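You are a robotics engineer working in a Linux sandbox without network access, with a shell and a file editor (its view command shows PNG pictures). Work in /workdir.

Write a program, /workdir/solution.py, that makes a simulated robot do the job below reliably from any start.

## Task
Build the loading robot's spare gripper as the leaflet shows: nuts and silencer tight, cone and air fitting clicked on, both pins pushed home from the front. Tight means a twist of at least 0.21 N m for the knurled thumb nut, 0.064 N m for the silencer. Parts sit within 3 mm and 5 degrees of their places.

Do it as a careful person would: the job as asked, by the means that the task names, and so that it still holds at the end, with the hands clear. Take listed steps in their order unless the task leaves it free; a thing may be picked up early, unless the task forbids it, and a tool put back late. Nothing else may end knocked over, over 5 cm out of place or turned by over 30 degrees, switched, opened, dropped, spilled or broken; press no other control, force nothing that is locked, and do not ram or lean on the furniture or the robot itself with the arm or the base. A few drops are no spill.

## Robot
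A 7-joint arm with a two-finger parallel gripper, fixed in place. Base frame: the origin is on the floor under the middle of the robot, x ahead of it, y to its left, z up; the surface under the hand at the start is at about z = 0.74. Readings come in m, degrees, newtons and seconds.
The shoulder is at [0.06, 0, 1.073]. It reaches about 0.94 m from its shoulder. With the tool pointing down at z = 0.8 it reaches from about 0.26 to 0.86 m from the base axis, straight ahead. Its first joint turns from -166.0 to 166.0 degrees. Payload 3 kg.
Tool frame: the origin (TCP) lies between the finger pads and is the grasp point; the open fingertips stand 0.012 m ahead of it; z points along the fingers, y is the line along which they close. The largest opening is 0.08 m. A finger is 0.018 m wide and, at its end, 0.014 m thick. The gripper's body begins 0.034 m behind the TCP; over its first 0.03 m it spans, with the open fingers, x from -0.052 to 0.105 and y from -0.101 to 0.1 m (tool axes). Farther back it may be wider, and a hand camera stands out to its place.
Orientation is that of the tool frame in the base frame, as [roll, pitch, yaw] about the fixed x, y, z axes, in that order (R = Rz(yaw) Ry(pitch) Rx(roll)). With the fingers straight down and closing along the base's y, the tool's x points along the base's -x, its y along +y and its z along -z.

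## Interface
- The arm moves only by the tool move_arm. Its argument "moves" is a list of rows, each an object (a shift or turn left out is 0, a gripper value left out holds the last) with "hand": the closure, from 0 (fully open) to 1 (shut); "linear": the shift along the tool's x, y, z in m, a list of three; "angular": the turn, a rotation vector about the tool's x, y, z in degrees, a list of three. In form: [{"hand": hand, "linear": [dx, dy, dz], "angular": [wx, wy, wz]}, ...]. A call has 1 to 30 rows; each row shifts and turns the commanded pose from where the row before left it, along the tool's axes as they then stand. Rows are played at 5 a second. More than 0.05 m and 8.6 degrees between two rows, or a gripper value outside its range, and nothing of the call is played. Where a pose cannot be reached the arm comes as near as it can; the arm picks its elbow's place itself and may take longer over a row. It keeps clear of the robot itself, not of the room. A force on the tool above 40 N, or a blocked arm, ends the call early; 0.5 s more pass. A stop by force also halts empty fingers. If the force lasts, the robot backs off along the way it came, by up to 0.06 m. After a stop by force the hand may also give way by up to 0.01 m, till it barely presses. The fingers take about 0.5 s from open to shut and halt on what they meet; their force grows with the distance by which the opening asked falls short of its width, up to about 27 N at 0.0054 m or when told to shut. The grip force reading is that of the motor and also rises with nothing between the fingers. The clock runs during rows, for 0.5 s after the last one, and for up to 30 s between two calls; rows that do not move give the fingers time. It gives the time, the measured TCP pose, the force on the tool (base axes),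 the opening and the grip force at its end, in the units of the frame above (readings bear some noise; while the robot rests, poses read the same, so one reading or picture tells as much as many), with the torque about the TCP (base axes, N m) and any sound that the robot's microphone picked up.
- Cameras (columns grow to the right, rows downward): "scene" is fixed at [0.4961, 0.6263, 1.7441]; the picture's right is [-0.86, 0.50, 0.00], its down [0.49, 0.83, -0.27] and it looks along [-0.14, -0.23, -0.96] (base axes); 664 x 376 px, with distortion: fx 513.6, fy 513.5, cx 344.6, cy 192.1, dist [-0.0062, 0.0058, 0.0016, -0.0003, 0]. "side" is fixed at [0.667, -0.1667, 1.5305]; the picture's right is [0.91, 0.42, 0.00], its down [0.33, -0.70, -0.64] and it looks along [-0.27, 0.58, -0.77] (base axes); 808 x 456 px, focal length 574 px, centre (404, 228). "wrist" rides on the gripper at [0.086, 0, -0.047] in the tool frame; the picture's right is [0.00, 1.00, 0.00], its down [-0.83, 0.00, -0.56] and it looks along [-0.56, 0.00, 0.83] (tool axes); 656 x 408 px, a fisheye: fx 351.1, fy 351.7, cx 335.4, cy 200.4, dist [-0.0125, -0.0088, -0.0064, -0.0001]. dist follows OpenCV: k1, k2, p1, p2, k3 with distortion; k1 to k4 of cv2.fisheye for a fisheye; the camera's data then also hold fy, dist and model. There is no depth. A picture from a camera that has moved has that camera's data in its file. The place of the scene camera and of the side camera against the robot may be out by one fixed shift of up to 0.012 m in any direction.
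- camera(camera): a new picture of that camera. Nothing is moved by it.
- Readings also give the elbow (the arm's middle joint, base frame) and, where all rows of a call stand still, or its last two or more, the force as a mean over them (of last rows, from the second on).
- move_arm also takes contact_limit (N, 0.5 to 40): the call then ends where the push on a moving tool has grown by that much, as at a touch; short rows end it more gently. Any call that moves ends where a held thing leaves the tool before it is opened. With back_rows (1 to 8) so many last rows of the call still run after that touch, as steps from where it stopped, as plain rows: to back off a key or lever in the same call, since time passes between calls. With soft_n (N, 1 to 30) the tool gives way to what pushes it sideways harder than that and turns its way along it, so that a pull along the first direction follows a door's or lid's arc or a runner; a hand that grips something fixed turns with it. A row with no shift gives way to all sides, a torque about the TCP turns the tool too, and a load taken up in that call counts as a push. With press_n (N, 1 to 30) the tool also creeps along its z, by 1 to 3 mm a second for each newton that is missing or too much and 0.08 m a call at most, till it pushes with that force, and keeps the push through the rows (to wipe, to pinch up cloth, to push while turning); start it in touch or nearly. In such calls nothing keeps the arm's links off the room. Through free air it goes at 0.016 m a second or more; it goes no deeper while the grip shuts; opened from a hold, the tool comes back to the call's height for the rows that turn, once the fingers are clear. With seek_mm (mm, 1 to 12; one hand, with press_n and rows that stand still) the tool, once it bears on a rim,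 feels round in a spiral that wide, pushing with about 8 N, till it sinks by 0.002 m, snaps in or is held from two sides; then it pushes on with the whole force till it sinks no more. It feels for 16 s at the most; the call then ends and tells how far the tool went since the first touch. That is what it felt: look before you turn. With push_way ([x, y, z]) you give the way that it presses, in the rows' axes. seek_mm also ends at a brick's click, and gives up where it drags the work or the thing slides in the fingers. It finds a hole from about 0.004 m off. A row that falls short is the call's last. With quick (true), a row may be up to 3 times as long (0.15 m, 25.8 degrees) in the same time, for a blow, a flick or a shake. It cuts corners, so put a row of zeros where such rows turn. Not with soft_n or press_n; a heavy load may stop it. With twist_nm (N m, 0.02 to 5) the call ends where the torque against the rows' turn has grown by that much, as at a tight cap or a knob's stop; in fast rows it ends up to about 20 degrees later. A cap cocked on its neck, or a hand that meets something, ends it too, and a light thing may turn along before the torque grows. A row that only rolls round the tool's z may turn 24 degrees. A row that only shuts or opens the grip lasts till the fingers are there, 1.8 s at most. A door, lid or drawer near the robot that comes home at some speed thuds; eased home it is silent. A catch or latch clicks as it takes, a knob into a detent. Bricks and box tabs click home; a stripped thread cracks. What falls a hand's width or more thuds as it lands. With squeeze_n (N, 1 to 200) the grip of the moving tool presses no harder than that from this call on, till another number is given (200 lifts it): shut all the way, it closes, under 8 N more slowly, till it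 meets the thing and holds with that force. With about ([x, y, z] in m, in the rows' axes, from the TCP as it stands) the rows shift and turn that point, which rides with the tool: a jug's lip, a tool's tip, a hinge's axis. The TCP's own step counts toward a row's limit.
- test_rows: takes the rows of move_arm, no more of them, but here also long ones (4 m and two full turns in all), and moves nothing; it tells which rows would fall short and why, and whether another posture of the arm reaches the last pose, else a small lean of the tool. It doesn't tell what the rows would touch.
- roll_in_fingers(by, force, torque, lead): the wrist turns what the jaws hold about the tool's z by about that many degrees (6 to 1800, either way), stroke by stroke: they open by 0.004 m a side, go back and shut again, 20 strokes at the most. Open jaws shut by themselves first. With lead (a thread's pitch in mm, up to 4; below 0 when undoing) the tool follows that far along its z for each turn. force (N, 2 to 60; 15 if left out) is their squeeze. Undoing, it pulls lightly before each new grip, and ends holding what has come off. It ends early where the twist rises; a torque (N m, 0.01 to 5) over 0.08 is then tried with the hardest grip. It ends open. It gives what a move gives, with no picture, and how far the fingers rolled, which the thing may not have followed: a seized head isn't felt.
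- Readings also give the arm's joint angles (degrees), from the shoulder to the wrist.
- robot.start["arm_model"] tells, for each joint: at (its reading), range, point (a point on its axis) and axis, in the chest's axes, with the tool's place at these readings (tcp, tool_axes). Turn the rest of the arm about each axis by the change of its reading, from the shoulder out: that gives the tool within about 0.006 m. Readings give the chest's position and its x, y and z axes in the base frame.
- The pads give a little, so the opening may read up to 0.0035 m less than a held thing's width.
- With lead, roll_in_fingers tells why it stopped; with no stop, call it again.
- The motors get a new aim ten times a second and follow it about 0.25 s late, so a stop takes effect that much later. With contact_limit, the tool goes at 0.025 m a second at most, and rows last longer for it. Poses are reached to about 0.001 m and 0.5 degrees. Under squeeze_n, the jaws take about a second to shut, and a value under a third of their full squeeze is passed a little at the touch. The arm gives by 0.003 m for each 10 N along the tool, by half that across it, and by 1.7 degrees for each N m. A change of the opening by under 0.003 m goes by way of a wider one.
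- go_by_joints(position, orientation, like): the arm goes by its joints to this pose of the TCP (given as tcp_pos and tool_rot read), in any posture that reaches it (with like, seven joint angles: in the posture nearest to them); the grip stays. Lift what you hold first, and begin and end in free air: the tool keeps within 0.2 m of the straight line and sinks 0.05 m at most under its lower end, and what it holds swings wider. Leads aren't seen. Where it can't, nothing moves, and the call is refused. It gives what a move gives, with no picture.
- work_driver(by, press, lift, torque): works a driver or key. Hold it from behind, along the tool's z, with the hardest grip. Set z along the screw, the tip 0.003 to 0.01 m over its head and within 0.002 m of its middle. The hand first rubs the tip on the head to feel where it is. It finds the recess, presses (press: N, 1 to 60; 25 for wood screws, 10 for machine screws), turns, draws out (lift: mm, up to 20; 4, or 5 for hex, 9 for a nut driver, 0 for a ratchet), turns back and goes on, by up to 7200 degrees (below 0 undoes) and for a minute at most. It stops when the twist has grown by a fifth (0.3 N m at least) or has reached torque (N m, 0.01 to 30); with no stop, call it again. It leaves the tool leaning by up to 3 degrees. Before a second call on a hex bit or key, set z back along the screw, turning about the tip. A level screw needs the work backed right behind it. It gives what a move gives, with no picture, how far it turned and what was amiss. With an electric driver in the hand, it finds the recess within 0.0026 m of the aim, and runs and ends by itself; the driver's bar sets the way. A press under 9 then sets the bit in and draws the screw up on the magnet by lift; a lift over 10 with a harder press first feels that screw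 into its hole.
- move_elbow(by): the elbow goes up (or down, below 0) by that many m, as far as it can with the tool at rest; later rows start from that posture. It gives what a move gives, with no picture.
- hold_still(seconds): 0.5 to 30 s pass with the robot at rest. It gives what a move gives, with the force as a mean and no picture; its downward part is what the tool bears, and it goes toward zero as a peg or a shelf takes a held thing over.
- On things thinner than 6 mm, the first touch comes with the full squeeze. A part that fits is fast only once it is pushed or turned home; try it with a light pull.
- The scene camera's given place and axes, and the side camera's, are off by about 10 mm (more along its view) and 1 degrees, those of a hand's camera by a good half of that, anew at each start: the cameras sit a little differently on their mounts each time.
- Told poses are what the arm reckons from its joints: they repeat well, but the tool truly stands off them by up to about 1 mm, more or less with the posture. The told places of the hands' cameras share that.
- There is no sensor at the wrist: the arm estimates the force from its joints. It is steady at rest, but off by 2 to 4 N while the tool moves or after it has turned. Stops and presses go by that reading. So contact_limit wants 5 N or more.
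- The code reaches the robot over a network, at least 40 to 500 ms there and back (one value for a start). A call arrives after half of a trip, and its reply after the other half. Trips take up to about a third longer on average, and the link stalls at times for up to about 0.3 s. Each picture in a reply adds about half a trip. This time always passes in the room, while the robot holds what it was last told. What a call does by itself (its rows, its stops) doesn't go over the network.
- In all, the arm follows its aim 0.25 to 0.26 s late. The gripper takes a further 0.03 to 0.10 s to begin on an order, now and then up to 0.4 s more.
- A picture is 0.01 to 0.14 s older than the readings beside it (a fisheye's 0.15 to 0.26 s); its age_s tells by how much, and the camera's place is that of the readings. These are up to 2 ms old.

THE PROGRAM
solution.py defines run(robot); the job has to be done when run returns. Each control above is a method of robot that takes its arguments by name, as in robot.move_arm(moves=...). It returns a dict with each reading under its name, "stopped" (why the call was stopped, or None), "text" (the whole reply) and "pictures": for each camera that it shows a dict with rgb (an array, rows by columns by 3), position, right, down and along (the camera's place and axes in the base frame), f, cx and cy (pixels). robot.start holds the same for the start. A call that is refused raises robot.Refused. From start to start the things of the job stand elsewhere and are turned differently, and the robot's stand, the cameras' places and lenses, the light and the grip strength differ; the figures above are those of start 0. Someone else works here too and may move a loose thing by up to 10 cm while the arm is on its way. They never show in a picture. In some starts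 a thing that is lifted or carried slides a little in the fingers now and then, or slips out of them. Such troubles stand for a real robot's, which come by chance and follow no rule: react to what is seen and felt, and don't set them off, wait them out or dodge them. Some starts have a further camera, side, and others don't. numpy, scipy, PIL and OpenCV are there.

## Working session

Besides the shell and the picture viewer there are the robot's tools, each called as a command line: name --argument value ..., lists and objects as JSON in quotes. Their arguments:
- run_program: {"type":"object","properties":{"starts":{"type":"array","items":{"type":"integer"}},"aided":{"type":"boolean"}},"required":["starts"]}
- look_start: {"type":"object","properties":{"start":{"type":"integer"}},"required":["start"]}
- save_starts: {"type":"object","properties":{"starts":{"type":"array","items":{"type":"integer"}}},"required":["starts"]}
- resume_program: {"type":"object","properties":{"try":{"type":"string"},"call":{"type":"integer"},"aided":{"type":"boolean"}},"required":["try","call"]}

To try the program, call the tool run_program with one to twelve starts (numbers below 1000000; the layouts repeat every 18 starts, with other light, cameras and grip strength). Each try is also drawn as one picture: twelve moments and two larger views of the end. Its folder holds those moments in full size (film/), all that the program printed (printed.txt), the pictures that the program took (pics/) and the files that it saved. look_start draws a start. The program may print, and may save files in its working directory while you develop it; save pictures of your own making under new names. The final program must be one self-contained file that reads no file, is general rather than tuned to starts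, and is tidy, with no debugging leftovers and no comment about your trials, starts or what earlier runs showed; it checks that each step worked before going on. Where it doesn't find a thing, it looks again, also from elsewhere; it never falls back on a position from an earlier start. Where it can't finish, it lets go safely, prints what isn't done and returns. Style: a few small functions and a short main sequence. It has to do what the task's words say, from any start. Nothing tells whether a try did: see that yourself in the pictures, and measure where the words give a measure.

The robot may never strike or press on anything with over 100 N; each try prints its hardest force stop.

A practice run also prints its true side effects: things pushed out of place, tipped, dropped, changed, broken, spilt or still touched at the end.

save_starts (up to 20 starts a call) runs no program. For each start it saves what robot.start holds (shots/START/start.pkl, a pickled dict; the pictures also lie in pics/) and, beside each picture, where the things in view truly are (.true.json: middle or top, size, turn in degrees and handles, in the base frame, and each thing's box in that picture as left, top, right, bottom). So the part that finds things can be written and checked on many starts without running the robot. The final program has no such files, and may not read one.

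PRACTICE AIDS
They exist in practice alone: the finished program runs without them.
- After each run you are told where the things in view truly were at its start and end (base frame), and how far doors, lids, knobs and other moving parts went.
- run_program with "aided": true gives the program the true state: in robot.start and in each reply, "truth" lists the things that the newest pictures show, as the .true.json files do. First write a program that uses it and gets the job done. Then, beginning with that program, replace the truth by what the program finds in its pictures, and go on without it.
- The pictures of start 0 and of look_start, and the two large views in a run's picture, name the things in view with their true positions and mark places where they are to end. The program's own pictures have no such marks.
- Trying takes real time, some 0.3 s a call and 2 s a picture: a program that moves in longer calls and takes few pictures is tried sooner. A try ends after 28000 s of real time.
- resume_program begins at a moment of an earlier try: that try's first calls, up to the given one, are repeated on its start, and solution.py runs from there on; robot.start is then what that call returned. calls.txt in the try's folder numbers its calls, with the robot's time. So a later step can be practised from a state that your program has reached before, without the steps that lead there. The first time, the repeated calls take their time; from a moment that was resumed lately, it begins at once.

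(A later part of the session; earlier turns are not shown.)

```bash
cd /workdir; cat src/d_arm.py src/e_base.py src/f_find.py
```

```text
# ---------------------------------------------------------------- the arm

DOWN = turn(y=180)
CAMERA = shift(85.85, 0, -47.35) @ turn(y=-34.2) @ turn(z=90)
SHOULDER = np.array([60.0, 0.0, 1073.0])
BENCH_GUESS = 740.0
FULL_OPENING = 80.0
EMPTY = 3.5  # an opening under which the fingers hold nothing
GIVE = 0.33  # how far the arm yields to each newton


def finger_corners(opening, margin=0.0):
    """The corners of the convex pieces of both fingers, in the tool's frame."""
    sections = ((12, 9, 0, 11), (-12, 9, 0, 15), (-36, 11, 2, 27))
    return [np.array([(sx * (x + margin), side * (opening / 2 + y), z + margin) for z, x, inner, outer in piece
                      for sx in SIDES for y in (inner - margin, outer + margin)])
            for side in SIDES for piece in (sections[:2], sections[1:])]


def hand_at(point, yaw, tilt=0.0):
    """The tool at a point, fingers down, its camera facing yaw; tilt swings the fingers that way."""
    return shift(*point) @ turn(z=yaw) @ turn(y=-tilt) @ DOWN


def looking_at(point, distance, yaw, tilt=0.0):
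    T = hand_at(point, yaw, tilt)
    return shift(*(point - carry(T @ CAMERA, [0, 0, distance]))) @ T


def raised(T, z):
    return shift(z=max(z - T[2, 3], 0)) @ T


def bearing(point):
    return heading(point - SHOULDER)


def out_at(azimuth, radius, z):
    return carry(shift(*SHOULDER[:2]) @ turn(z=azimuth), [radius, 0, z])


def within(point, nearest, farthest):
    """The point, moved toward or away from the robot into a ring round it."""
    return out_at(bearing(point), np.clip(norm((point - SHOULDER)[:2]), nearest, farthest), point[2])


def wrist_roll(T):
    """How far the hand is turned from the middle of the last joint's range."""
    return wrap(heading((T[1, 1] - T[0, 0], -T[1, 0] - T[0, 1])) - bearing(T[:3, 3]) - 45)


def yaw_of(T):
    return wrist_roll(T) + bearing(T[:3, 3]) + 45


def between(A, B, step, swing):
    """Poses on the straight way from A to B, turning the way round that the wrist allows."""
    ends = [np.r_[T[:3, 3], yaw_of(T), gap(turn(z=yaw_of(T)), T @ DOWN)[3:]] for T in (A, B)]
    way = ends[1] - ends[0]
    n = max(1, int(np.ceil(max(norm(way[:3]) / step, norm(way[3:]) / swing))))
    return [shift(*v[:3]) @ turn(z=v[3]) @ turn(*v[4:]) @ DOWN for v in np.linspace(*ends, n + 1)[1:]]


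def rows_through(start, targets, step=48.0, swing=8.2):
    poses = [start]
    for target in targets:
        poses += between(poses[-1], target, step, swing)
    gaps = [gap(A, B) for A, B in zip(poses, poses[1:])]
    return [{'linear': (g[:3] / 1000).tolist(), 'angular': g[3:].tolist()} for g in gaps]


class Arm:
    """Moves the tool by absolute poses and keeps the latest readings."""

    def __init__(self, robot):
        self.robot, self.mount, self.mat = robot, np.eye(4), np.array([120.0, 135.0, 115.0])
        self.sounds = ''
        self.read(robot.start)

    def read(self, reply):
        """Takes in a reply; True if its call ran to the end."""
        self.pose = frame(Rotation.from_euler('xyz', reply['tool_rot'], degrees=True).as_matrix(),
                          np.array(reply['tcp_pos']) * 1000)
        self.opening, self.joints = reply['gripper_width'] * 1000, reply['joint angles']
        self.holds = reply['grip_force'] > 10 and self.opening > EMPTY
        self.force = np.array(reply.get('mean force', reply['wrist_force']))
        self.sounds += ''.join(line for line in reply.get('text', '').split('\n') if line.startswith('heard'))
        return not reply.get('stopped')

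    def play(self, rows, **options):
        """False if something ended the rows early."""
        return all(self.read(self.robot.move_arm(moves=rows[first:first + 30], **options))
                   for first in range(0, len(rows), 30))

    def move(self, *targets, step=48.0, rest=1, **options):
        """Goes through the targets; False if it did not get to the last one."""
        done = self.play(rows_through(self.pose, targets, step) + [{}] * rest, **options)
        return done and abs(gap(self.pose, targets[-1])).max() < 8

    def roll(self, angle, **options):
        """Turns the tool about its own z."""
        count = int(abs(angle) // 23) + 1
        return self.play([{'angular': [0, 0, angle / count]}] * count, **options)

    def feel(self, target, step=2.0):
        """Goes slowly toward the target; False if it touched something on the way."""
        return self.move(target, step=step, contact_limit=6 if step < 3 else 8)

    def press(self, way, force, *targets, **options):
        """Pushes along a way in the base frame, through the targets if any, and then eases off."""
        rows = rows_through(self.pose, targets) or [{}] * 7
        self.play(rows, press_n=force, push_way=(way @ self.pose[:3, :3]).round(4).tolist(), **options)
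        self.move(shift(*way * min(self.force @ way, 0) * GIVE) @ self.pose)

    def settle(self, target):
        """Takes out what the last move left of the way to the target."""
        for _ in range(2):
            if abs(target - self.pose)[:3, 3].max() > 0.6 or abs(gap(self.pose, target)[3:]).max() > 0.5:
                self.move(target)

    def resists_pull(self):
        """Whether what the fingers hold stays down under a light pull; if it does, the pull is taken off again."""
        before = self.pose[2, 3]
        self.move(shift(z=4) @ self.pose, step=2, rest=2)
        resists = self.pose[2, 3] - before < 2.2
        if resists:
            self.move(shift(z=-4) @ self.pose, step=2)
        return resists

    def straighten(self, target):
        """If the elbow has strayed sideways, brings it back on a way high over the bench toward the target."""
        if abs(self.joints[2]) > 22:
            azimuth, height = bearing(target[:3, 3]), BENCH_GUESS + 340
            self.move(raised(self.pose, height))
            pose = hand_at(out_at(azimuth, 480, height), yaw_of(target))
            angles = Rotation.from_matrix(pose[:3, :3]).as_euler('xyz', degrees=True)
            with contextlib.suppress(self.robot.Refused):
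                self.read(self.robot.go_by_joints(position=(pose[:3, 3] / 1000).tolist(), orientation=angles.tolist(),
                                                  like=[azimuth, -10, 0, 131, 0, 59, -45 - wrist_roll(pose)]))

    def travel(self, target, height):
        """Up to the height, across and down to the target."""
        self.straighten(target)
        if not self.move(raised(self.pose, height), raised(target, height), target):
            raise Trouble('the arm did not get to where it was sent')

    def reaches(self, *targets):
        try:
            reply = self.robot.test_rows(moves=rows_through(self.pose, targets, 400.0, 45.0))
        except self.robot.Refused:
            return False
        return 'would fall short: row' not in reply['text']

    def grip(self, opening, squeeze=200):
        """Sets the fingers' opening; False if a force stopped them."""
        return self.play([{'hand': float(np.clip(1 - opening / FULL_OPENING, 0, 1))}], squeeze_n=squeeze)

    def view(self, picture, opening):
        return View(picture, opening, self.mount, self.mat)

    def look(self):
        view = self.view(self.robot.camera(camera='wrist')['pictures']['wrist'], self.opening)
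        self.pose = view.told @ inv(CAMERA)
        return view


# ---------------------------------------------------------------- finding the base and the camera's mount

OPEN_FINGERS = Shape([block('', (-1, 1), (-1, 1), (-61, -60))],
                     [seam((9, s * y, -4), (9, s * y, 7), X) for s in SIDES for y in (49.3, 54.3)]
                     + [seam((9, s * 43, 9.75), (9, s * 49, 9.75), X) for s in SIDES])


def grid(T, xs, ys, cell):
    """The points of a rectangle in T's xy plane, as rows by columns."""
    x, y = np.meshgrid(np.arange(*xs, cell), np.arange(*ys, cell))
    return carry(T, np.dstack([x, y, 0 * x]))


def ports_in(view):
    """The middles of the blue and the yellow ring round the base's two ports, or None."""
    points = grid(shift(*view.pose[:2, 3], BENCH_GUESS - BENCH), (-350, 350), (-350, 350), 1.0)
    pixels = view.project(points)
    rgb = view.picture['rgb'][view.cells(pixels)] + 20.0
    blueness = (rgb[..., 2] - rgb[..., :2].mean(2)) / rgb.mean(2) * view.shows(pixels)
    r = np.hypot(*np.mgrid[-18:19, -18:19])
    bands = [(abs(r - middle) < 1.5).astype(np.float32) for middle in (10.5, 6.5, 15)]
    ring, inside, outside = [cv2.filter2D(blueness.astype(np.float32), -1, band / band.sum()) for band in bands]
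    peaks = []
    for score in (ring - np.maximum(inside, outside), np.minimum(inside, outside) - ring):
        top = (score == cv2.dilate(score, np.ones((15, 15)))) & (score > 0.09)
        peaks.append(list(zip(score[top], outside[top], points[top])))
    pairs = [(a * b, p, q) for (a, by_p, p), (b, by_q, q) in itertools.product(*peaks)
             if abs(norm(p - q) - 2 * PORT_X) < 15 and abs(by_p - by_q) < 0.2 and abs(by_p + by_q) < 0.6]
    return np.array(max(pairs, key=lambda pair: pair[0])[1:]) if pairs else None


def base_at(ports):
    return shift(*ports.mean(0)) @ turn(z=heading(ports[1] - ports[0])) @ shift(y=-PORT_Y)


def search_base(arm):
    """Sweeps over the bench, beginning where the scene camera looks, till the ports show."""
    scene = arm.robot.start['pictures']['scene']
    eye, along = np.array(scene['position']) * 1000, np.array(scene['along'])
    first = bearing(eye + along * (BENCH_GUESS - eye[2]) / along[2])
    for radius, offset in itertools.product((470, 380, 580), (0, -30, 30, -60, 60, -90, 90)):
        azimuth = float(np.clip(first + offset, -130, 130))
        arm.travel(hand_at(out_at(azimuth, radius, 1050), azimuth, -15), 1050)
        ports = ports_in(arm.look())
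        if ports is not None and (ports.mean(0) - SHOULDER) @ base_at(ports)[:3, 1] > 0:
            return base_at(ports)
    raise Trouble('the base is not to be seen')


def calibrate(views, base):
    """The base's pose and the camera's error on its mount, from pictures of the base."""
    seen = [(view, ports_in(view)) for view in views]
    seen = [(view, view.project(ports)) for view, ports in seen
            if ports is not None and norm(base_at(ports)[:3, 3] - base[:3, 3]) < 30]
    if len(seen) < 4:
        raise Trouble('the base shows in too few pictures')
    spread = np.r_[10, 10, 10, 1e-3, 1e-3, 3, 8, 8, 12, 1, 1, 1]
    ports = [(s * PORT_X, PORT_Y, 0) for s in SIDES]

    def place(x):
        return [(view, BASE, inv(view.told @ nudge(x[6:])) @ base @ nudge(x[:6])) for view, _ in seen]

    def misses(x):
        return np.r_[np.ravel([view.pixels(carry(T, ports)) - at for (view, _, T), (_, at) in zip(place(x), seen)]),
                     x / spread]

    def with_fingers(x):
        return place(x) + [(view.unmasked(), OPEN_FINGERS, inv(CAMERA @ nudge(x[6:]))) for view in views]

    found = least_squares(misses, np.zeros(12), loss='soft_l1').x
    for scene, reaches in ((place, (3, 2, 1.5)), (with_fingers, (4, 3, 2, 1.5, 1.5))):
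        fine, share = fit(lambda x: scene(found + x), spread, reaches)
        found = found + fine
    if share < 0.4:
        raise Trouble('the base does not look as it should')
    return base @ nudge(found[:6]), nudge(found[6:])


def circle_base(arm, base):
    """Pictures of the base from several sides and distances."""
    middle, facing = carry(base, [0, -35, 0]), bearing(base[:3, 3])
    views = []
    for distance, yaw, tilt in ((225, -80, -10), (235, -30, 15), (200, 0, -28), (235, 40, 12), (225, 100, -10)):
        arm.travel(looking_at(middle, distance, facing + yaw, tilt), base[2, 3] + 125)
        views.append(arm.look())
    return views


def overlook(base, x, y, tilt):
    """A pose for a picture of the bench from over a point in the base's frame, or as near to it as is in reach."""
    spot = within(carry(base, [x, y, 275]), 240, 560)
    return looking_at(spot, 0, bearing(spot), tilt)


def overview(base, aside=0):
    spots = [(x, 30, -12) for x in (-400, -200, 0, 200, 400)] + [(x, -170, -22) for x in (340, 110, -110, -340)]
    return [overlook(base, x + aside, y, tilt) for x, y, tilt in spots]


def mat_colour(views, base):
    points = grid(base @ shift(z=BENCH), (-420, 420), (-200, 120), 6.0).reshape(-1, 3)
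    rgb = np.vstack([view.picture['rgb'][view.cells(pixels[view.shows(pixels)])] + 0.0
                     for view in views for pixels in [view.project(points)]])
    greenness = (rgb[:, 1] + 8) / (rgb[:, ::2].max(1) + 8)
    return np.median(rgb[greenness > np.percentile(greenness, 40)], axis=0)


# ---------------------------------------------------------------- finding the parts

@functools.cache
def rests(kind):
    """The poses in which a part can rest on a level surface, the upright one first."""
    shape = SHAPES[kind]
    planes = ConvexHull(shape.corners).equations
    feet = shape.mass - (planes @ np.r_[shape.mass, 1])[:, None] * planes[:, :3]
    poses = {}
    for *down, height in planes[(feet @ planes[:, :3].T + planes[:, 3]).max(1) < 0.01]:
        axes = Rotation.align_vectors([-Z], [down])[0].as_matrix()
        poses[round(down[2], 1), round(abs(down[0])) if kind in FLAT_SIDED else 0] = frame(axes, -height * Z)
    return [poses[key] for key in sorted(poses) if key[0] < 1 or kind not in EITHER_END_UP + ('pad',)]


def key_solid(kind):
    """The piece of a part that is easiest to spot."""
    solids = [solid for solid in SHAPES[kind].solids if solid.volume > 800]
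    return min(solids, key=lambda solid: COLOURS.index(solid.colour))


def ground(points, fixtures):
    """Bench points raised onto the plates that lie there, and which of them are clear of the leaflet."""
    points, clear = points.copy(), np.ones(points.shape[:-1], bool)
    for fixture in fixtures:
        plate = fixture.shape.solids[0].corners
        local = carry(inv(fixture.pose), points)[..., :2]
        over = ((local > plate.min(0)[:2] - 2) & (local < plate.max(0)[:2] + 2)).all(-1)
        if fixture.kind == 'leaflet':
            clear &= ~over
        else:
            points[over, 2] = carry(fixture.pose, plate)[:, 2].max()
    return points, clear


def patches(views, colour, points, clear):
    """The groups of clear bench points over which most pictures show a colour."""
    share = np.zeros(points.shape[:2])
    for height in (5, 13, 35) if colour == 'blue' else (5, 13):
        votes, count = 0, 0.05
        for view in views:
            stain, seen = view.stain(COLOURS.index(colour), points + height * Z)
            weight = seen * np.minimum(300 / norm(points - view.pose[:3, 3], axis=2), 1.2) ** 4
            votes, count = votes + stain * weight, count + weight
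        share = np.maximum(share, votes / count * clear)
    for contour in cv2.findContours(np.uint8(share > 0.58), cv2.RETR_EXTERNAL, cv2.CHAIN_APPROX_NONE)[0]:
        area = cv2.drawContours(np.zeros(share.shape, np.uint8), [contour], 0, 1, -1)
        if 4 <= area.sum() < 3000:
            yield points[cv2.dilate(area, np.ones((3, 3))) > 0]


def best_views(views, point, count=4):
    """A few pictures that show a point from near by, and from different sides."""
    left, chosen = [view for view in views if view.shows(view.project(point))], []

    def cost(view):
        sight = view.pose[:3, 3] - point
        alike = max([unit(sight) @ unit(other.pose[:3, 3] - point) for other in chosen], default=0)
        return norm(sight) + 150 * max(alike, 0) ** 8 + 100 * (not view.shows(view.project(point + circle(35))).all())

    while left and len(chosen) < count:
        chosen.append(min(left, key=cost))
        left.remove(chosen[-1])
    return chosen


def best_fit(views, kind, poses, spots, band):
    """The thing whose colours match best among the poses, each moved to each of the spots."""
    middle, best = spots.mean(0), Thing(kind, poses[0], -1)
    for pose in poses:
        score = np.subtract(*colour_match(views, SHAPES[kind], shift(*middle) @ pose, spots - middle, band))
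        if score.max() > best.score:
            best = Thing(kind, shift(*spots[score.argmax()]) @ pose, score.max())
    return best


def closer(views, thing, band):
    """A thing found with a wide band round its outline, found again with a narrow one."""
    spin = 100 * band / np.ptp(thing.shape.corners, axis=0).max()
    poses = [turn(z=yaw) @ shift(*-thing.middle) @ thing.pose for yaw in np.linspace(-1.5, 1.5, 7) * spin]
    reach = (-1.5 * band, 1.51 * band)
    return best_fit(views, thing.kind, poses, grid(shift(*thing.middle), reach, reach, band * 0.3).reshape(-1, 3), 2.5)


def refined(views, thing, pivot, spread, reaches=(5, 3, 2, 1.5), by_colour=0.5):
    """The thing laid on the pictures' edges, with a score for how well edges and colours agree.

    spread tells how far it may be shifted along and turned about the axes of the pivot.
    """
    def pose(x):
        return pivot @ nudge(x) @ inv(pivot) @ thing.pose

    x, share = fit(lambda x: [(view, thing.shape, inv(view.pose) @ pose(x)) for view in views], spread, reaches)
    match = max(np.subtract(*colour_match(views, thing.shape, pose(x)))[0], -0.2)
    return Thing(thing.kind, pose(x), (1 - by_colour) * share + by_colour * match)


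def stands(thing):
    return abs(thing.pose[2, 2]) > 0.97


def at_rest(views, thing, floor):
    """A resting thing refined, as far as its support leaves it free."""
    aloft = carry(thing.pose, thing.shape.corners)[:, 2].min() - floor
    on_bench = aloft < 2.2
    thing = Thing(thing.kind, shift(z=-aloft * on_bench) @ thing.pose)
    lean = 0.02 if stands(thing) else 0.5 if on_bench else 2.5
    return refined(views, thing, shift(*thing.middle), [4, 4, 0.1 if on_bench else 1.5, lean, lean, 5])


def guesses(views, kind, spots):
    """For each way that a part can rest, its likeliest pose with its key solid over one of the spots."""
    size = np.ptp(SHAPES[kind].corners, axis=0).max()
    band = np.clip(size / 25, 2.2, 8)
    spots = spots[np.unique((spots / (1.3 * band)).round(), axis=0, return_index=True)[1]]
    for rest in rests(kind):
        rest = shift(*-carry(rest, key_solid(kind).corners.mean(0))[:2]) @ rest
        upright = abs(rest[2, 2]) > 0.97
        turns = 1 if upright and kind not in FLAT_SIDED else 180 if upright else 360
        yaws = np.arange(0, turns, min(230 * band / size, 20))
        thing = best_fit(views, kind, [turn(z=yaw) @ rest for yaw in yaws], spots, band)
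        if thing.score > 0.3:
            yield closer(views, thing, band) if band > 2.5 else thing


def parts_on(views, kinds, spots, floor):
    """What may stand on a patch of spots; where the best guess leaves many of them bare, more is looked for there."""
    for _ in range(3):
        near_by = best_views(views, spots.mean(0) + 15 * Z)
        rough = sorted((thing for kind in kinds for thing in guesses(near_by[:3], kind, spots)), key=lambda t: -t.score)
        fine = [at_rest(near_by, thing, floor) for thing in rough[:5] if thing.score > rough[0].score - 0.25]
        yield from fine
        if not fine:
            break
        best = max(fine, key=lambda thing: thing.score)
        spots = spots[cKDTree(carry(best.pose, best.shape.skin)[:, :2]).query(spots[:, :2])[0] > 9]
        if len(spots) < 20:
            break


def find_parts(views, wanted, points, fixtures, known=()):
    """The parts on the bench points that match best: of each kind, as many as are wanted at the most."""
    floor, found, parts = points[0, 0, 2], [], []
    points, clear = ground(points, fixtures)
    for colour in {key_solid(kind).colour for kind in wanted}:
        kinds = [kind for kind in wanted if key_solid(kind).colour == colour]
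        for spots in patches(views, colour, points, clear & ((colour != 'grey') | (points[..., 2] < floor + 20))):
            found += parts_on(views, kinds, spots, floor)
    for thing in sorted(found, key=lambda thing: -thing.score - 0.03 * (thing.pose[2, 2] > 0.97)):
        free = not any(thing.overlaps(other) for other in parts + list(known))
        if free and thing.score > 0.42 and sum(part.kind == thing.kind for part in parts) < wanted[thing.kind]:
            parts.append(thing)
    return parts


def find_fixture(views, kind, base, xs, ys):
    """A rack or the leaflet, which stand roughly square to the base within the given part of its frame."""
    poses = [turn(z=heading(base[:3, 0]) + yaw) for yaw in range(-20, 21, 4)]
    spots = grid(base @ shift(z=BENCH), xs, ys, 12.0).reshape(-1, 3)
    return at_rest(views, closer(views, best_fit(views, kind, poses, spots, 9), 9), spots[0, 2])
```

```bash
cd /workdir; cat src/g_steps.py src/h_plan.py src/i_cell.py
```

```text
# ---------------------------------------------------------------- the leaflet

# Over its seat, a part begins to go in at depth, is past all rims at snug, and gets to short by a plain push.
Step = namedtuple('Step', 'kind seat depth snug short')
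STEPS = [Step('fitting', shift(-PORT_X, PORT_Y, -8.8), 9, 6, 0),
         Step('silencer', shift(PORT_X, PORT_Y, -8.8), 9, 6, 3.3),
         Step('collar', shift(z=0.3), 17.5, 6, 0),
         Step('barrel', shift(z=8.3), 9.5, 3.5, 0),
         Step('piston', shift(z=16.3), 50, 10, 0),
         Step('spring', shift(z=30.3), 98, 52, 42),
         Step('head', shift(z=67.3), 61, 8, 0),
         *[Step('nut', shift(s * STUD_X, 0, 81.3), 9, 8.8, 7.3) for s in SIDES],
         Step('bush', shift(z=69.3), 59, 6, 0),
         Step('cone', shift(z=114.3), 14, 6, 0),
         *[Step('jaw', shift(s * POCKET_X, 0, 81.1), 22, 8, 0) for s in SIDES],
         *[Step('pin', shift(s * POCKET_X, 25.2, 92.3) @ turn(x=90), 48, 6, 0) for s in SIDES],
         *[Step('pad', shift(s * POCKET_X, 0, 136.3), 30, 8, 0) for s in SIDES]]
CLICKING = ('fitting', 'cone')

# The TCP's height on the seated part, the squeeze (N) at which the fingers slip on it, and the twist (N m) to feel.
Thread = namedtuple('Thread', 'height squeeze twist')
THREADS = {'silencer': Thread(28.5, 20, 0.1), 'nut': Thread(22, 30, 0.25)}
PITCH = 1.25


# ---------------------------------------------------------------- choosing a grip

FINGER = Solid('', [(sx * x, y, z) for sx in SIDES
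                    for z, x, ys in ((12.2, 9.2, (0, 14)), (-34, 11, (0, 27))) for y in ys])
BODY = [Solid('', [(sx * x, sy * 102, z) for sx in SIDES for sy in SIDES for z, x in ((-34, 19), (-108, 32))]),
        block('', (-53, -20), (-17, 17), (-84, -45)),
        Solid('', [(x, sy * 14, z) for sy in SIDES for x, z in ((74, -62), (96, -48), (110, -70), (88, -84))]),
        Solid('', [(x, sy * 6, z) for sy in SIDES for x, z in ((20, -93), (20, -104), (80, -68), (84, -79))]),
        Solid('', np.vstack([circle(r, z, 12) for r, z in ((46, -108), (94, -112), (94, -150))])),
        Solid('', np.vstack([circle(62, z, 12) for z in (-150, -280)]))]
FOREARM = Solid('', [(x + u, y, v) for x, y in ((0, -70), (0, 150), (-250, -70), (-250, 110))
                     for u, v, _ in circle(66, n=12)])
HAND_SKIN = np.vstack([solid.skin(20) for solid in BODY] + finger_corners(FULL_OPENING) + finger_corners(0))
FOREARM_SKIN = FOREARM.skin(25)

# For each part: its width for fingers that close along its x and along its y, and the heights on it at which the
# TCP may lie. A part that stands upright is taken at the first of them.
GRIPS = {
    'fitting': [(None, 15.8, (24, 27, 20, 16, 12, 8, 5, 3))],
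    'silencer': [(None, 17, (24, 22, 18, 14, 10, 6))],
    'collar': [(None, 50.6, (14, 4))],
    'barrel': [(None, 46.8, (46, 30))],
    'piston': [(None, 11.8, (99, 70, 45))],
    'spring': [(None, 20.4, (30, 24, 16))],
    'head': [(None, 44, (33,))],
    'nut': [(None, 28.6, (20, 14))],
    'bush': [(None, 24.6, (34, 29, 22))],
    'cone': [(None, 24, (14, 9))],
    'jaw': [(8, 32, (73, 60, 46, 33)), (11.8, 23.8, (11,))],
    'pin': [(None, 15, (66, 71, 60, 54)), (None, 5.8, (36, 28, 20))],
    'pad': [(16.8, 40.8, (27, 17))],
}
SLACK = 9.0

Plan = namedtuple('Plan', 'cost hand held width end')


def lean(T):
    """How far the fingers point away from straight down."""
    return np.degrees(np.arccos(np.clip(-T[2, 2], -1, 1)))


def forearm_at(T):
    """Roughly where the forearm ends with the tool at T: x runs along it, y along the wrist's hinge."""
    flange = carry(T, [0, 0, -210])
    out = flange - SHOULDER
    span = norm(out) - 75
    slope = np.arcsin(out[2] / norm(out)) - np.arccos(np.clip((span ** 2 + 48200) / (786 * span), -1, 1)) - 0.21
    along = np.r_[np.cos(slope) * unit(out[:2]), np.sin(slope)]
    hinge = unit(np.cross(along, T[:3, 2]))
    return frame(np.c_[along, hinge, np.cross(along, hinge)], flange + 88 * np.cross(hinge, T[:3, 2]))


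def alike(kind, pose):
    """The poses in which a part is just the same, turned about its axis."""
    if kind in FLAT_SIDED:
        return [pose, pose @ turn(z=180)]
    return [pose @ turn(z=heading(pose[2, :2]) + angle) for angle in range(0, 360, 15)]


def near(points, T):
    """The points that a hand at T may meet, thinned out beyond the fingers' reach."""
    distance = norm(points[:, :2] - T[:2, 3], axis=1)
    return np.vstack([points[distance < 75], points[(distance >= 75) & (distance < 330)][::3]])


def crowding(T, width, obstacles, floor, own=np.zeros((0, 3))):
    """A cost that grows as the hand at T, open by SLACK or shut on a width, comes near to things.

    It is infinite where the hand would touch them. The points of own may lie between the fingers.
    """
    points = carry(inv(T), obstacles)
    out = abs(points[:, 1]) - width / 2
    by_fingers = FINGER.clearance(np.c_[points[:, 0], out - np.clip(out, 0, SLACK / 2), points[:, 2]], 15)
    if by_fingers < 1.2 or fingertip_height(T, width) < floor + 1.9:
        return np.inf
    points = np.vstack([points[points[:, 2] < -10], carry(inv(T), own)])
    by_body = min(min(solid.clearance(points, 25), carry(T, solid.corners)[:, 2].min() - floor) for solid in BODY)
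    by_body = min(by_body, FOREARM.clearance(carry(inv(forearm_at(T)), obstacles[obstacles[:, 2] > T[2, 3]]), 25))
    return 6 * np.exp(-by_fingers / 3) + 10 * np.exp(-by_body / 7) if by_body > 3 else np.inf


def leaning(T):
    return 3 * (lean(T) > 4) + (lean(T) / 30) ** 2 if lean(T) < 62 else np.inf


def strain(T):
    """A cost for leaning, for poses near the ends of the arm's range, and for a wrist that is bent backward."""
    (along, *_, wrist), roll = forearm_at(T)[:3].T, wrist_roll(T)
    span, bend = norm(wrist - SHOULDER), unit(np.cross(np.cross(Z, wrist - SHOULDER), along)) @ T[:3, 2]
    if abs(roll) > 145 or span > 712 or bend < -0.35:
        return np.inf
    return leaning(T) + norm([(roll + 25) / 130, max(span - 660, 255 - span, 0) / 20, min(bend, 0) / 0.08]) ** 2


def fingertip_height(T, width):
    return carry(T, FINGER.corners * [1, 0, 1])[:, 2].min() - abs(T[2, 1]) * (width / 2 + 18)


def holds(thing):
    """The ways for the fingers to close on a thing, as (cost, hand in the thing's frame, skew, width).

    With a skew (a sideways lean and a yaw), the fingers come askew to a lying thing and turn it to suit them.
    """
    flat, first = thing.kind in FLAT_SIDED, GRIPS[thing.kind][0][2][0]
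    x, yaws = 27 * (thing.kind == 'head'), range(0, 360 if flat else 1, 90)
    skews = [(0, 0), (0, -15), (0, 15), (-15, 0), (15, 0)][:1 if stands(thing) else 5 if flat else 3]
    for *widths, heights in GRIPS[thing.kind]:
        heights = [z for z in heights if z == first or thing.pose[2, 2] < 0.97]
        for z, yaw, tilt, skew in itertools.product(heights, yaws, range(-180, 180, 5), skews):
            width = widths[yaw % 180 == 0]
            if width and not (any(skew) and tilt % 15):
                yield abs(z - first) / 8 + 8 * any(skew), hand_at((x, 0, z), yaw, tilt), skew, width


def best_grip(thing, hands, skew, width, obstacles, floor):
    """The cheapest of some hand poses on a thing, each raised as far as need be: (cost, pose, the same unskewed)."""
    best, own, upright = (np.inf, None, None), carry(thing.pose, thing.shape.skin[::3]), thing.pose[2, 2] > 0.97
    for T in sorted(hands, key=strain):
        askew = turn(*(skew[0] * np.cross(T[:3, 1], Z) + skew[1] * Z) @ T[:3, :3])
        bite = T[2, 3] - fingertip_height(T, width)
        for lift in np.arange(4 if upright else bite - 2.5, max(floor + 2 + bite - T[2, 3], 0) - 0.1, -1.0):
            square = shift(z=lift) @ T
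            cost = strain(square @ askew) + (lift / 3 if upright else 12 * np.exp((lift - bite + 2) / 2.5))
            cost += crowding(square @ askew, width, obstacles, floor, own)
            if np.isinf(cost) or upright and cost > best[0] + 1.4:
                break
            best = min(best, (cost, square @ askew, square), key=lambda option: option[0])
    return best


def best_end(held, width, ends, depth, obstacles, floor):
    """The cheapest of the end poses for a held part that comes to it from depth away along its z: (cost, end)."""
    best = np.inf, None
    for end in sorted(ends, key=lambda end: strain(end @ inv(held))):
        cost = strain(end @ inv(held))
        for by in (0, depth / 2):
            if cost < best[0]:
                cost += crowding(end @ shift(z=by) @ inv(held), width, obstacles, floor) / 2
        best = min(best, (cost, end), key=lambda option: option[0])
    return best


def plans(thing, ends, depth, obstacles, floor):
    """Ways to grip a thing and to bring it to one of the end poses, the cheapest first."""
    here, there, poses = near(obstacles, thing.pose), near(obstacles, ends[0]), np.array(alike(thing.kind, thing.pose))
    options, found = [], []
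    for extra, hand, skew, width in holds(thing):
        hands = [T for T in poses @ hand if T[2, 2] < -0.55 and abs(T[2, 1]) < 0.12]
        if hands:
            last = min(np.array(ends) @ inv(thing.pose) @ hands[0], key=lambda T: T[2, 2])
            options.append((extra + leaning(hands[0]) + leaning(last), extra, hands, skew, width))
    for least, extra, hands, skew, width in sorted(options, key=lambda option: option[0]) + [(np.inf,) * 5]:
        found.sort(key=lambda plan: plan.cost)
        while found and found[0].cost <= least + 2:
            yield found.pop(0)
        if np.isinf(least):
            return
        cost, hand, square = best_grip(thing, hands, skew, width, here, floor)
        if np.isfinite(cost):
            held = inv(square) @ thing.pose
            more, end = best_end(held, width, ends, depth, there, floor)
            found += [Plan(extra + cost + more, hand, held, width, end)] * bool(np.isfinite(more))


# ---------------------------------------------------------------- the bench

# Where in the base's frame to look for what stands round it, and for the parts.
FIXTURES = {'stand': ((180, 350), (0, 150)), 'rack': ((140, 300), (-200, -50)), 'leaflet': ((-200, 200), (80, 340))}
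WORKPLACE = (-480, 460), (-270, 330)
SAG = 12.0  # the room left under a load in case it slides in the fingers


def relief(points, cell=5.0, margin=25.0):
    """A function that gives the height of the highest of the points within margin of a place."""
    low = points[:, :2].min(0) - 2 * margin
    heights = np.zeros(((points[:, :2].max(0) + 2 * margin - low) / cell).astype(int), np.float32)
    np.maximum.at(heights, tuple(((points[:, :2] - low) / cell).astype(int).T), points[:, 2])
    heights = cv2.dilate(heights, cv2.getStructuringElement(cv2.MORPH_ELLIPSE, (int(2 * margin / cell) + 1,) * 2))
    return lambda at: heights[tuple(np.clip(((at[:, :2] - low) / cell).astype(int), 0, np.array(heights.shape) - 1).T)]


class Cell:
    """What is known of the bench: the base and what stands round it, the loose parts and the built ones."""

    def __init__(self, arm):
        rough = search_base(arm)
        views = circle_base(arm, rough)
        for pose in overview(rough):
            arm.travel(pose, rough[2, 3] + 200)
            views.append(arm.look())
        self.arm, (self.base, arm.mount) = arm, calibrate(views, rough)
        arm.mat = mat_colour([arm.view(view.picture, view.opening) for view in views], self.base)
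        views = [arm.view(view.picture, view.opening) for view in views]
        self.floor = self.base[2, 3] + BENCH
        self.built, self.loose, self.load, self.lost_at = [Thing('base', self.base)], [], None, None
        self.fixtures = [find_fixture(views[5:], kind, self.base, *where) for kind, where in FIXTURES.items()]
        self.asides = itertools.cycle((-100, 50, 100, -50))
        self.take_stock(views, *WORKPLACE)

    def missing(self):
        return Counter(KIT) - Counter(thing.kind for thing in self.built + self.loose)

    def take_stock(self, views, xs, ys):
        """Looks for the missing parts in a rectangle of the base's frame."""
        points = grid(self.base @ shift(z=BENCH), xs, ys, 3.0)
        self.loose += find_parts(views, self.missing(), points, self.built[:1] + self.fixtures, self.built + self.loose)

    def search(self, kind):
        """Looks round where a part was last lost, and all over the bench if one of a kind is still missing."""
        views = []
        if self.lost_at is not None:
            (x, y, _), self.lost_at = carry(inv(self.base), self.lost_at), None
            for dx, dy in ((-90, 20), (0, -130), (90, 20)):
                views.append(self.look_from(overlook(self.base, x + dx, min(y + dy, 30), -12)))
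            self.take_stock(views, (x - 150, x + 150), (y - 150, y + 150))
        if self.missing()[kind]:
            views += [self.look_from(pose) for pose in overview(self.base, next(self.asides))]
            self.take_stock(views, *WORKPLACE)

    def forget(self, thing):
        self.loose, self.lost_at = [other for other in self.loose if other is not thing], thing.middle

    def look_from(self, pose):
        """Takes a picture from a pose, and forgets the loose parts that have gone from their places."""
        self.arm.straighten(pose)
        self.go(pose)
        view = self.arm.look()
        for thing in filter(view.lacks, self.loose):
            self.forget(thing)
        return view

    def obstacles(self, but=None):
        things = [thing for thing in self.fixtures + self.built + self.loose if thing is not but]
        return np.vstack([carry(thing.pose, thing.shape.skin) for thing in things])

    def go(self, target):
        """Takes the hand over all that is in the way to the target, or to as near over it as is safely clear."""
        arm, height_at = self.arm, relief(self.obstacles())
        hand = HAND_SKIN
        if self.load:
            hand = np.vstack([hand, carry(shift(z=SAG) @ self.load.held, self.load.shape.skin[::5])])
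        way = [frame(T[:3, :3], within(T[:3, 3], 310, np.inf)) for T in between(arm.pose, target, 30.0, 8.0)[:-1]]
        way, needs = [arm.pose] + way + [target], []
        for T in way:
            points = np.vstack([carry(T, hand), carry(forearm_at(T), FOREARM_SKIN)])
            needs.append(T[2, 3] + 12 + max(np.maximum(height_at(points), self.floor) - points[:, 2]))
        needs = maximum_filter1d(needs, 3)
        if self.load is None:
            needs[:-1] = np.maximum(needs[:-1], self.floor + 135)
        heights = np.minimum(np.maximum.accumulate(needs), np.maximum.accumulate(needs[::-1])[::-1])
        way = [raised(T, z) for T, z in zip(way, heights)]
        done = arm.move(way[0], *way)
        self.check_load()
        if not done:
            raise Trouble('the arm did not get to where it was sent')

    def check_load(self):
        if self.load and self.arm.opening < EMPTY:
            kind, self.load, self.lost_at = self.load.kind, None, self.arm.pose[:3, 3]
            self.arm.grip(SLACK)
            raise Trouble(f'the {kind} slipped out of the fingers')

    def free_spots(self, thing):
        """A few places on the bench with room round them, not far from a thing."""
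        spots = grid(self.base @ shift(z=BENCH), (-360, 380), (-200, 110), 15.0).reshape(-1, 3)
        room = cKDTree(self.obstacles(thing)[:, :2]).query(spots[:, :2])[0]
        awkward = np.maximum(abs(norm((spots - SHOULDER)[:, :2], axis=1) - 500) - 130, 0)
        merit = np.minimum(room, 85) - 0.05 * norm(spots - thing.middle, axis=1) - 0.3 * awkward
        for _ in range(4):
            yield spots[merit.argmax()]
            merit[norm(spots - spots[merit.argmax()], axis=1) < 90] = -np.inf
```

```bash
cd /workdir; cat src/j_handle.py src/k_build.py
```

```text
# ---------------------------------------------------------------- handling a part

class Load:
    """A part in the fingers; held is its pose in the tool's frame."""

    def __init__(self, kind, held, width):
        self.kind, self.shape, self.held, self.width = kind, SHAPES[kind], held, width

    def hand_for(self, pose):
        return pose @ inv(self.held)


def ends_of(cell, step, thing):
    """The poses to which a thing may be brought for a step.

    A silencer rests with its top lowest, and the hand cannot lean far enough to bring it quite upright at once.
    """
    askew = turn(*np.cross(thing.pose[2, :3], Z) * 7 * (thing.kind == 'silencer'))
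    return [end @ askew for end in alike(step.kind, cell.base @ step.seat @ shift(z=step.short))]


def plan_for(cell, thing, ends, depth):
    """The cheapest plan that the arm can carry out, or None."""
    for plan in itertools.islice(plans(thing, ends, depth, cell.obstacles(thing), cell.floor), 6):
        last, height = plan.end @ inv(plan.held), cell.floor + 180
        over = raised(plan.hand, height)
        if cell.arm.reaches(over, plan.hand, over, raised(last, height), last):
            return plan


def moved_to(thing, spot, yaw):
    """The pose of a thing that is turned about the vertical and set on a spot of the bench."""
    pose = turn(z=yaw) @ shift(*-thing.middle) @ thing.pose
    return shift(*spot - Z * carry(pose, thing.shape.corners)[:, 2].min()) @ pose


def likely_plan(cell, thing, step, but):
    """The cheapest plan for a step, without asking the arm; of endless cost if there is none."""
    options = plans(thing, ends_of(cell, step, thing), step.depth - step.short, cell.obstacles(but), cell.floor)
    return next(options, Plan(np.inf, hand_at(thing.middle, bearing(thing.middle)), None, None, None))


def better_poses(cell, thing, step):
    """Sets of poses on the bench from which a part can be taken for its step; if it is top down, level ones."""
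    upright, level = rests(thing.kind)[0], min(rests(thing.kind), key=lambda pose: abs(pose[2, 2]))
    top_down = thing.pose[2, 2] < -0.5
    for spot, rest in itertools.product(cell.free_spots(thing), [level] if top_down else [thing.pose, upright]):
        poses = [moved_to(Thing(thing.kind, rest), spot, yaw) for yaw in range(0, 360, 30)]
        costs = np.array([likely_plan(cell, Thing(thing.kind, pose), step, thing).cost for pose in poses])
        if top_down or np.isfinite(costs).any():
            best = itertools.compress(poses, costs <= costs.min() + 2)
            yield [end for pose in best for end in alike(thing.kind, pose)]


def detour(cell, thing, step):
    """A plan to set a part down in a better pose, as low over the bench as the fingers allow."""
    for ends in better_poses(cell, thing, step):
        for over in (1, 5, 10):
            plan = plan_for(cell, thing, shift(z=over) @ ends, 0)
            if plan:
                return plan
    raise Trouble(f'the fingers cannot get at the {thing.kind}')


def look_closely(cell, thing, hand):
    """Looks at a loose part from over where the hand is to take it and updates its pose; False if it is gone."""
    view = cell.look_from(hand_at(within(hand[:3, 3], 310, 765) + 55 * Z, yaw_of(hand)))
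    view.screens = [other for other in cell.loose + cell.built if 0 < norm(other.middle - thing.middle) < 160]
    fits = [at_rest([view], guess, cell.floor) for guess in (thing, closer([view], thing, 6))]
    seen = max(fits, key=lambda fitted: fitted.score)
    thing.pose, moved = seen.pose, norm(seen.middle - thing.middle)
    return seen.score > (0.35 if moved < 2.5 else 0.55)


def locate(cell, step):
    """The loose part that is easiest to take for a step, freshly looked at."""
    for _ in range(4):
        cell.search(step.kind)
        options = [(likely_plan(cell, thing, step, thing), thing) for thing in cell.loose if thing.kind == step.kind]
        if options:
            plan, thing = min(options, key=lambda option: option[0].cost)
            if not look_closely(cell, thing, plan.hand):
                cell.forget(thing)
            if cell.lost_at is None:
                return thing
    raise Trouble(f'the {step.kind} is not to be found')


def grasp(cell, thing, plan):
    """Comes down on a part and closes the fingers on it."""
    arm = cell.arm
    if abs(gap(arm.pose, plan.hand)[3:]).max() > 3 or norm((arm.pose - plan.hand)[:2, 3]) > 6:
        cell.go(shift(z=30) @ plan.hand)
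    arm.grip(plan.width + SLACK)
    arm.move(raised(plan.hand, arm.pose[2, 3]))
    if arm.feel(plan.hand, step=5):
        arm.settle(plan.hand)
    elif arm.pose[2, 3] - plan.hand[2, 3] < 4:
        arm.move(shift(z=2) @ arm.pose)
    else:
        raise Trouble(f'the fingers met something over the {thing.kind}')
    for _ in range(2):
        off = gap(arm.pose, plan.hand) * [1, 0, 1, 0, 1, 0]
        if arm.grip(0) and arm.move(arm.pose) and -4 < arm.opening - plan.width < 1.8:
            cell.loose = [other for other in cell.loose if other is not thing]
            cell.load = Load(thing.kind, nudge(off) @ plan.held, plan.width)
            return
        arm.grip(plan.width + SLACK)
        arm.move(shift(z=1.5) @ arm.pose)
    raise Trouble(f'the fingers did not close on the {thing.kind}')


def regard(cell):
    """Looks how the load sits in the fingers now, for it may have slid."""
    arm, load, view = cell.arm, cell.load, cell.arm.look()
    axis = (arm.pose @ load.held)[:3, 2]
    slides = [by * axis for by in (0, -5, 5, -10, 10, -15, -20)] + [-by * Z for by in (5, 10) if axis[2] < 0.9]
    best, least = None, 0.33
    for slide, pitch in itertools.product(slides, (0, -8, 8)):
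        guess = Thing(load.kind, shift(*slide) @ arm.pose @ turn(y=pitch) @ load.held)
        seen = refined([view], guess, arm.pose, [1.5, 0.2, 2, 0.3, 4, 0.3], by_colour=0.25)
        merit = seen.score - 0.004 * (norm(slide) + abs(pitch)) - 0.04 * slide.any()
        if merit > least:
            best, least = seen, merit
    if best:
        load.held = inv(arm.pose) @ best.pose


def bring(cell, pose):
    """Lifts the load out of where it stands and carries it to over a pose."""
    cell.arm.move(shift(z=20) @ cell.arm.pose, step=10)
    cell.check_load()
    cell.go(cell.load.hand_for(pose))


def release(cell, way):
    """Opens the fingers and draws them off the load along a way."""
    arm, load = cell.arm, cell.load
    arm.grip(load.width + (6 if load.kind == 'nut' else SLACK))
    cell.load, clear = None, shift(*way * 28) @ arm.pose
    if not arm.move(clear, step=10):
        arm.move(clear, step=10)


def set_down(cell, pose):
    arm, load = cell.arm, cell.load
    bring(cell, shift(z=20) @ pose)
    regard(cell)
    arm.move(raised(load.hand_for(pose), arm.pose[2, 3]))
    if not arm.feel(load.hand_for(pose), step=4):
        arm.move(shift(z=1.5) @ arm.pose)
    cell.check_load()
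    cell.loose.append(Thing(load.kind, shift(z=cell.floor - carry(pose, load.shape.corners)[:, 2].min()) @ pose))
    release(cell, Z)


def fetch(cell, step):
    """Takes up the part for a step, by way of another place if need be. Returns the pose that it is to get to."""
    for _ in range(4):
        thing = locate(cell, step)
        plan = plan_for(cell, thing, ends_of(cell, step, thing), step.depth - step.short)
        if plan:
            grasp(cell, thing, plan)
            return plan.end @ shift(z=-step.short)
        plan = detour(cell, thing, step)
        grasp(cell, thing, plan)
        set_down(cell, plan.end)
    raise Trouble(f'the {step.kind} cannot be turned upright')


# ---------------------------------------------------------------- fitting a part

def way_left(cell, seat):
    """How far the load still is from its seat."""
    cell.check_load()
    return (inv(seat) @ cell.arm.pose @ cell.load.held)[2, 3]


def push_home(cell, step, seat):
    """Pushes the load on toward its seat, feeling round where it bears on a rim; False if it stays stuck."""
    arm = cell.arm
    for _ in range(3):
        if way_left(cell, seat) > step.short - 2:
            arm.feel(shift(*seat[:3, 2] * (step.short - 3 - way_left(cell, seat))) @ arm.pose)
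        if way_left(cell, seat) < step.snug:
            return True
        arm.press(-seat[:3, 2], 10, seek_mm=3)
    return way_left(cell, seat) < step.snug + 1


def insert(cell, step, seat):
    """Carries the load to the mouth of its place and puts it in."""
    arm, load, mouth = cell.arm, cell.load, seat @ shift(z=step.depth + 8)
    bring(cell, mouth)
    for _ in range(3):
        regard(cell)
        arm.move(raised(load.hand_for(mouth), arm.pose[2, 3]), load.hand_for(mouth), step=15)
        arm.settle(load.hand_for(mouth))
        if push_home(cell, step, seat):
            return
        arm.move(shift(*seat[:3, 2] * (step.depth + 8 - way_left(cell, seat))) @ arm.pose, step=8)
    raise Trouble(f'the {step.kind} does not go into its place')


def click(cell, seat):
    """Presses the load in; False if it neither clicks nor holds."""
    cell.arm.press(-seat[:3, 2], 15)
    if 'snap' not in cell.arm.sounds:
        cell.arm.press(-seat[:3, 2], 24)
    return 'snap' in cell.arm.sounds or cell.arm.resists_pull()


def swing(cell, step):
    """The hand's pose on a seated screw part from which it has the most room to turn clockwise, and by how much."""
    seat, width = cell.base @ step.seat, GRIPS[step.kind][0][1]
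    point, obstacles = carry(seat, [0, 0, THREADS[step.kind].height]), near(cell.obstacles(), seat)
    hands = [hand_at(point, bearing(point) + 45 + roll) for roll in range(135, -136, -5)]
    runs = itertools.groupby(hands, lambda T: crowding(T, width, obstacles, cell.floor) < 7)
    best = max((list(run) for free, run in runs if free), key=len, default=[])
    if len(best) < 6:
        raise Trouble(f'there is no room to turn the {step.kind}')
    return best[0], 5 * (len(best) - 1)


def start_thread(cell, step, angle):
    """Turns the load into its thread under a light push, and tries with a light pull whether it has caught."""
    arm = cell.arm
    for _ in range(3):
        start, axis = arm.pose, shift(*(arm.pose @ cell.load.held)[:3, 3])
        arm.press(-Z, 5, axis @ turn(z=-angle) @ inv(axis) @ start)
        if arm.resists_pull():
            return
        arm.move(shift(z=4) @ start)
        cell.check_load()
        arm.press(-Z, 10, seek_mm=3)
    arm.move(shift(z=step.depth + 5) @ arm.pose, step=8)
    raise Trouble(f'the thread of the {step.kind} does not catch')


def stroke(cell, thread, first, angle, **limit):
    """Takes a new grip on a screw part with the hand at first, and turns it on. Returns how far the hand turned."""
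    arm = cell.arm
    arm.grip(cell.load.width + 6)
    arm.roll(wrist_roll(arm.pose) - wrist_roll(first))
    arm.move(first)
    if not arm.grip(0, thread.squeeze):
        arm.grip(0, thread.squeeze)
    cell.check_load()
    arm.roll(angle, **limit)
    return wrist_roll(first) - wrist_roll(arm.pose)


def screw(cell, step, seat):
    """Screws the load down till the fingers slip on it; False if they then do not feel the twist twice."""
    thread, (first, angle) = THREADS[step.kind], swing(cell, step)
    left = step.short if way_left(cell, seat) > step.short - 2 else max(way_left(cell, seat), 0) + 0.5
    start_thread(cell, step, min(angle, wrist_roll(cell.arm.pose) - wrist_roll(first) + angle))
    while left > -0.8 * PITCH:
        left -= PITCH * max(stroke(cell, thread, shift(z=max(left, 0)) @ first, angle), 10) / 360
    stops = (int(stroke(cell, thread, first, angle, twist_nm=thread.twist) < angle - 5) for _ in range(6))
    return 2 in itertools.accumulate(stops)


def fasten(cell, step, seat):
    """Makes the inserted load fast in the way that it needs; False if that is still to do."""
    if step.kind in THREADS:
        return lean(cell.arm.pose) < 8 and screw(cell, step, seat)
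    if step.kind in CLICKING:
        return click(cell, seat)
    if step.kind != 'spring':
        cell.arm.press(-seat[:3, 2], 13)
    return True


def inspect(cell, step, aside):
    """Looks at a step's place from the front, or from aside of that.

    Returns how far the part stands off its seat, or None if it is not there. The spring is only looked for.
    """
    seat, sunk = cell.base @ step.seat, step.kind == 'spring'
    top = carry(seat, [0, 0, SHAPES[step.kind].corners[:, 2].max() - 10])
    view = cell.look_from(looking_at(top, 140, heading(cell.base[:3, 1]) + aside, 0 if sunk else 20))
    view.screens = cell.built
    seen = [refined([view], Thing(step.kind, seat @ shift(z=by)), seat, [0.7, 0.7, 2, 0.7, 0.7, 0.7], (4, 2.5, 1.5))
            for by in np.arange(0, step.depth + 3, 4.0)]
    best = max(seen, key=lambda thing: thing.score + 0.08 * (thing is seen[0]))
    if best.score > 0.35:
        return 0 if sunk else (inv(seat) @ best.pose)[2, 3]


def take_hold(cell, step, proud):
    """Grips a part that stands in its place but is not home yet, and pushes it on. Returns its seat."""
    thing = Thing(step.kind, cell.base @ step.seat @ shift(z=proud))
    plan = plan_for(cell, thing, ends_of(cell, step, thing), 0)
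    if plan is None:
        raise Trouble(f'the fingers cannot get at the {step.kind} in its place')
    if step.kind in THREADS:
        hand = shift(z=proud) @ swing(cell, step)[0]
        plan = plan._replace(hand=hand, held=inv(hand) @ thing.pose)
    grasp(cell, thing, plan)
    push_home(cell, step, cell.base @ step.seat)
    return cell.base @ step.seat


def let_go(cell, step):
    """Leaves the load, if there is one, in its place if it has got there, and else on the bench."""
    cell.check_load()
    if cell.load:
        seat, thing = cell.base @ step.seat, Thing(step.kind, cell.arm.pose @ cell.load.held)
        *aside, left = (inv(seat) @ thing.pose)[:3, 3]
        if norm(aside) < 10 and left < step.depth:
            release(cell, seat[:3, 2])
        else:
            set_down(cell, moved_to(thing, next(cell.free_spots(thing)) + Z, 0))


def put_in(cell, step):
    """Fetches the part for a step and inserts it. Returns its seat."""
    seat = fetch(cell, step)
    if step.kind in THREADS and lean(cell.load.hand_for(seat)) < 8:
        seat = seat @ turn(z=wrist_roll(swing(cell, step)[0]) - wrist_roll(cell.load.hand_for(seat)))
    insert(cell, step, seat)
    return seat


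def build(cell, step):
    """Does one step of the leaflet, over again till it is seen to have worked."""
    cell.arm.sounds, fast = '', step.kind not in CLICKING + tuple(THREADS)
    for attempt in range(10):
        try:
            let_go(cell, step)
            proud = inspect(cell, step, (-25, 0, 25)[attempt % 3]) if attempt else None
            if fast and proud is not None and proud < (1.5 if step.kind in THREADS else 2.3):
                cell.built.append(Thing(step.kind, cell.base @ step.seat))
                return
            fast = fasten(cell, step, put_in(cell, step) if proud is None else take_hold(cell, step, proud))
        except (Trouble, cell.arm.robot.Refused) as trouble:
            print(f'Trying again: {trouble}.')
    let_go(cell, step)
    raise Trouble(f'the {step.kind} is not in its place')


def withdraw(arm):
    """Takes the hand clear; what it may still hold is first lowered till it bears."""
    if arm.holds:
        arm.feel(shift(z=BENCH_GUESS - arm.pose[2, 3]) @ arm.pose, step=4)
    arm.grip(arm.opening + SLACK)
    arm.move(raised(arm.pose, BENCH_GUESS + 300))


def run(robot):
    arm, to_do = Arm(robot), list(STEPS)
    try:
        cell = Cell(arm)
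        while to_do:
            build(cell, to_do[0])
            to_do.pop(0)
        print('The gripper is built.')
    except (Trouble, robot.Refused) as trouble:
        print(f'Stopped: {trouble}. Not fitted: {", ".join(step.kind for step in to_do)}.')
    withdraw(arm)
```

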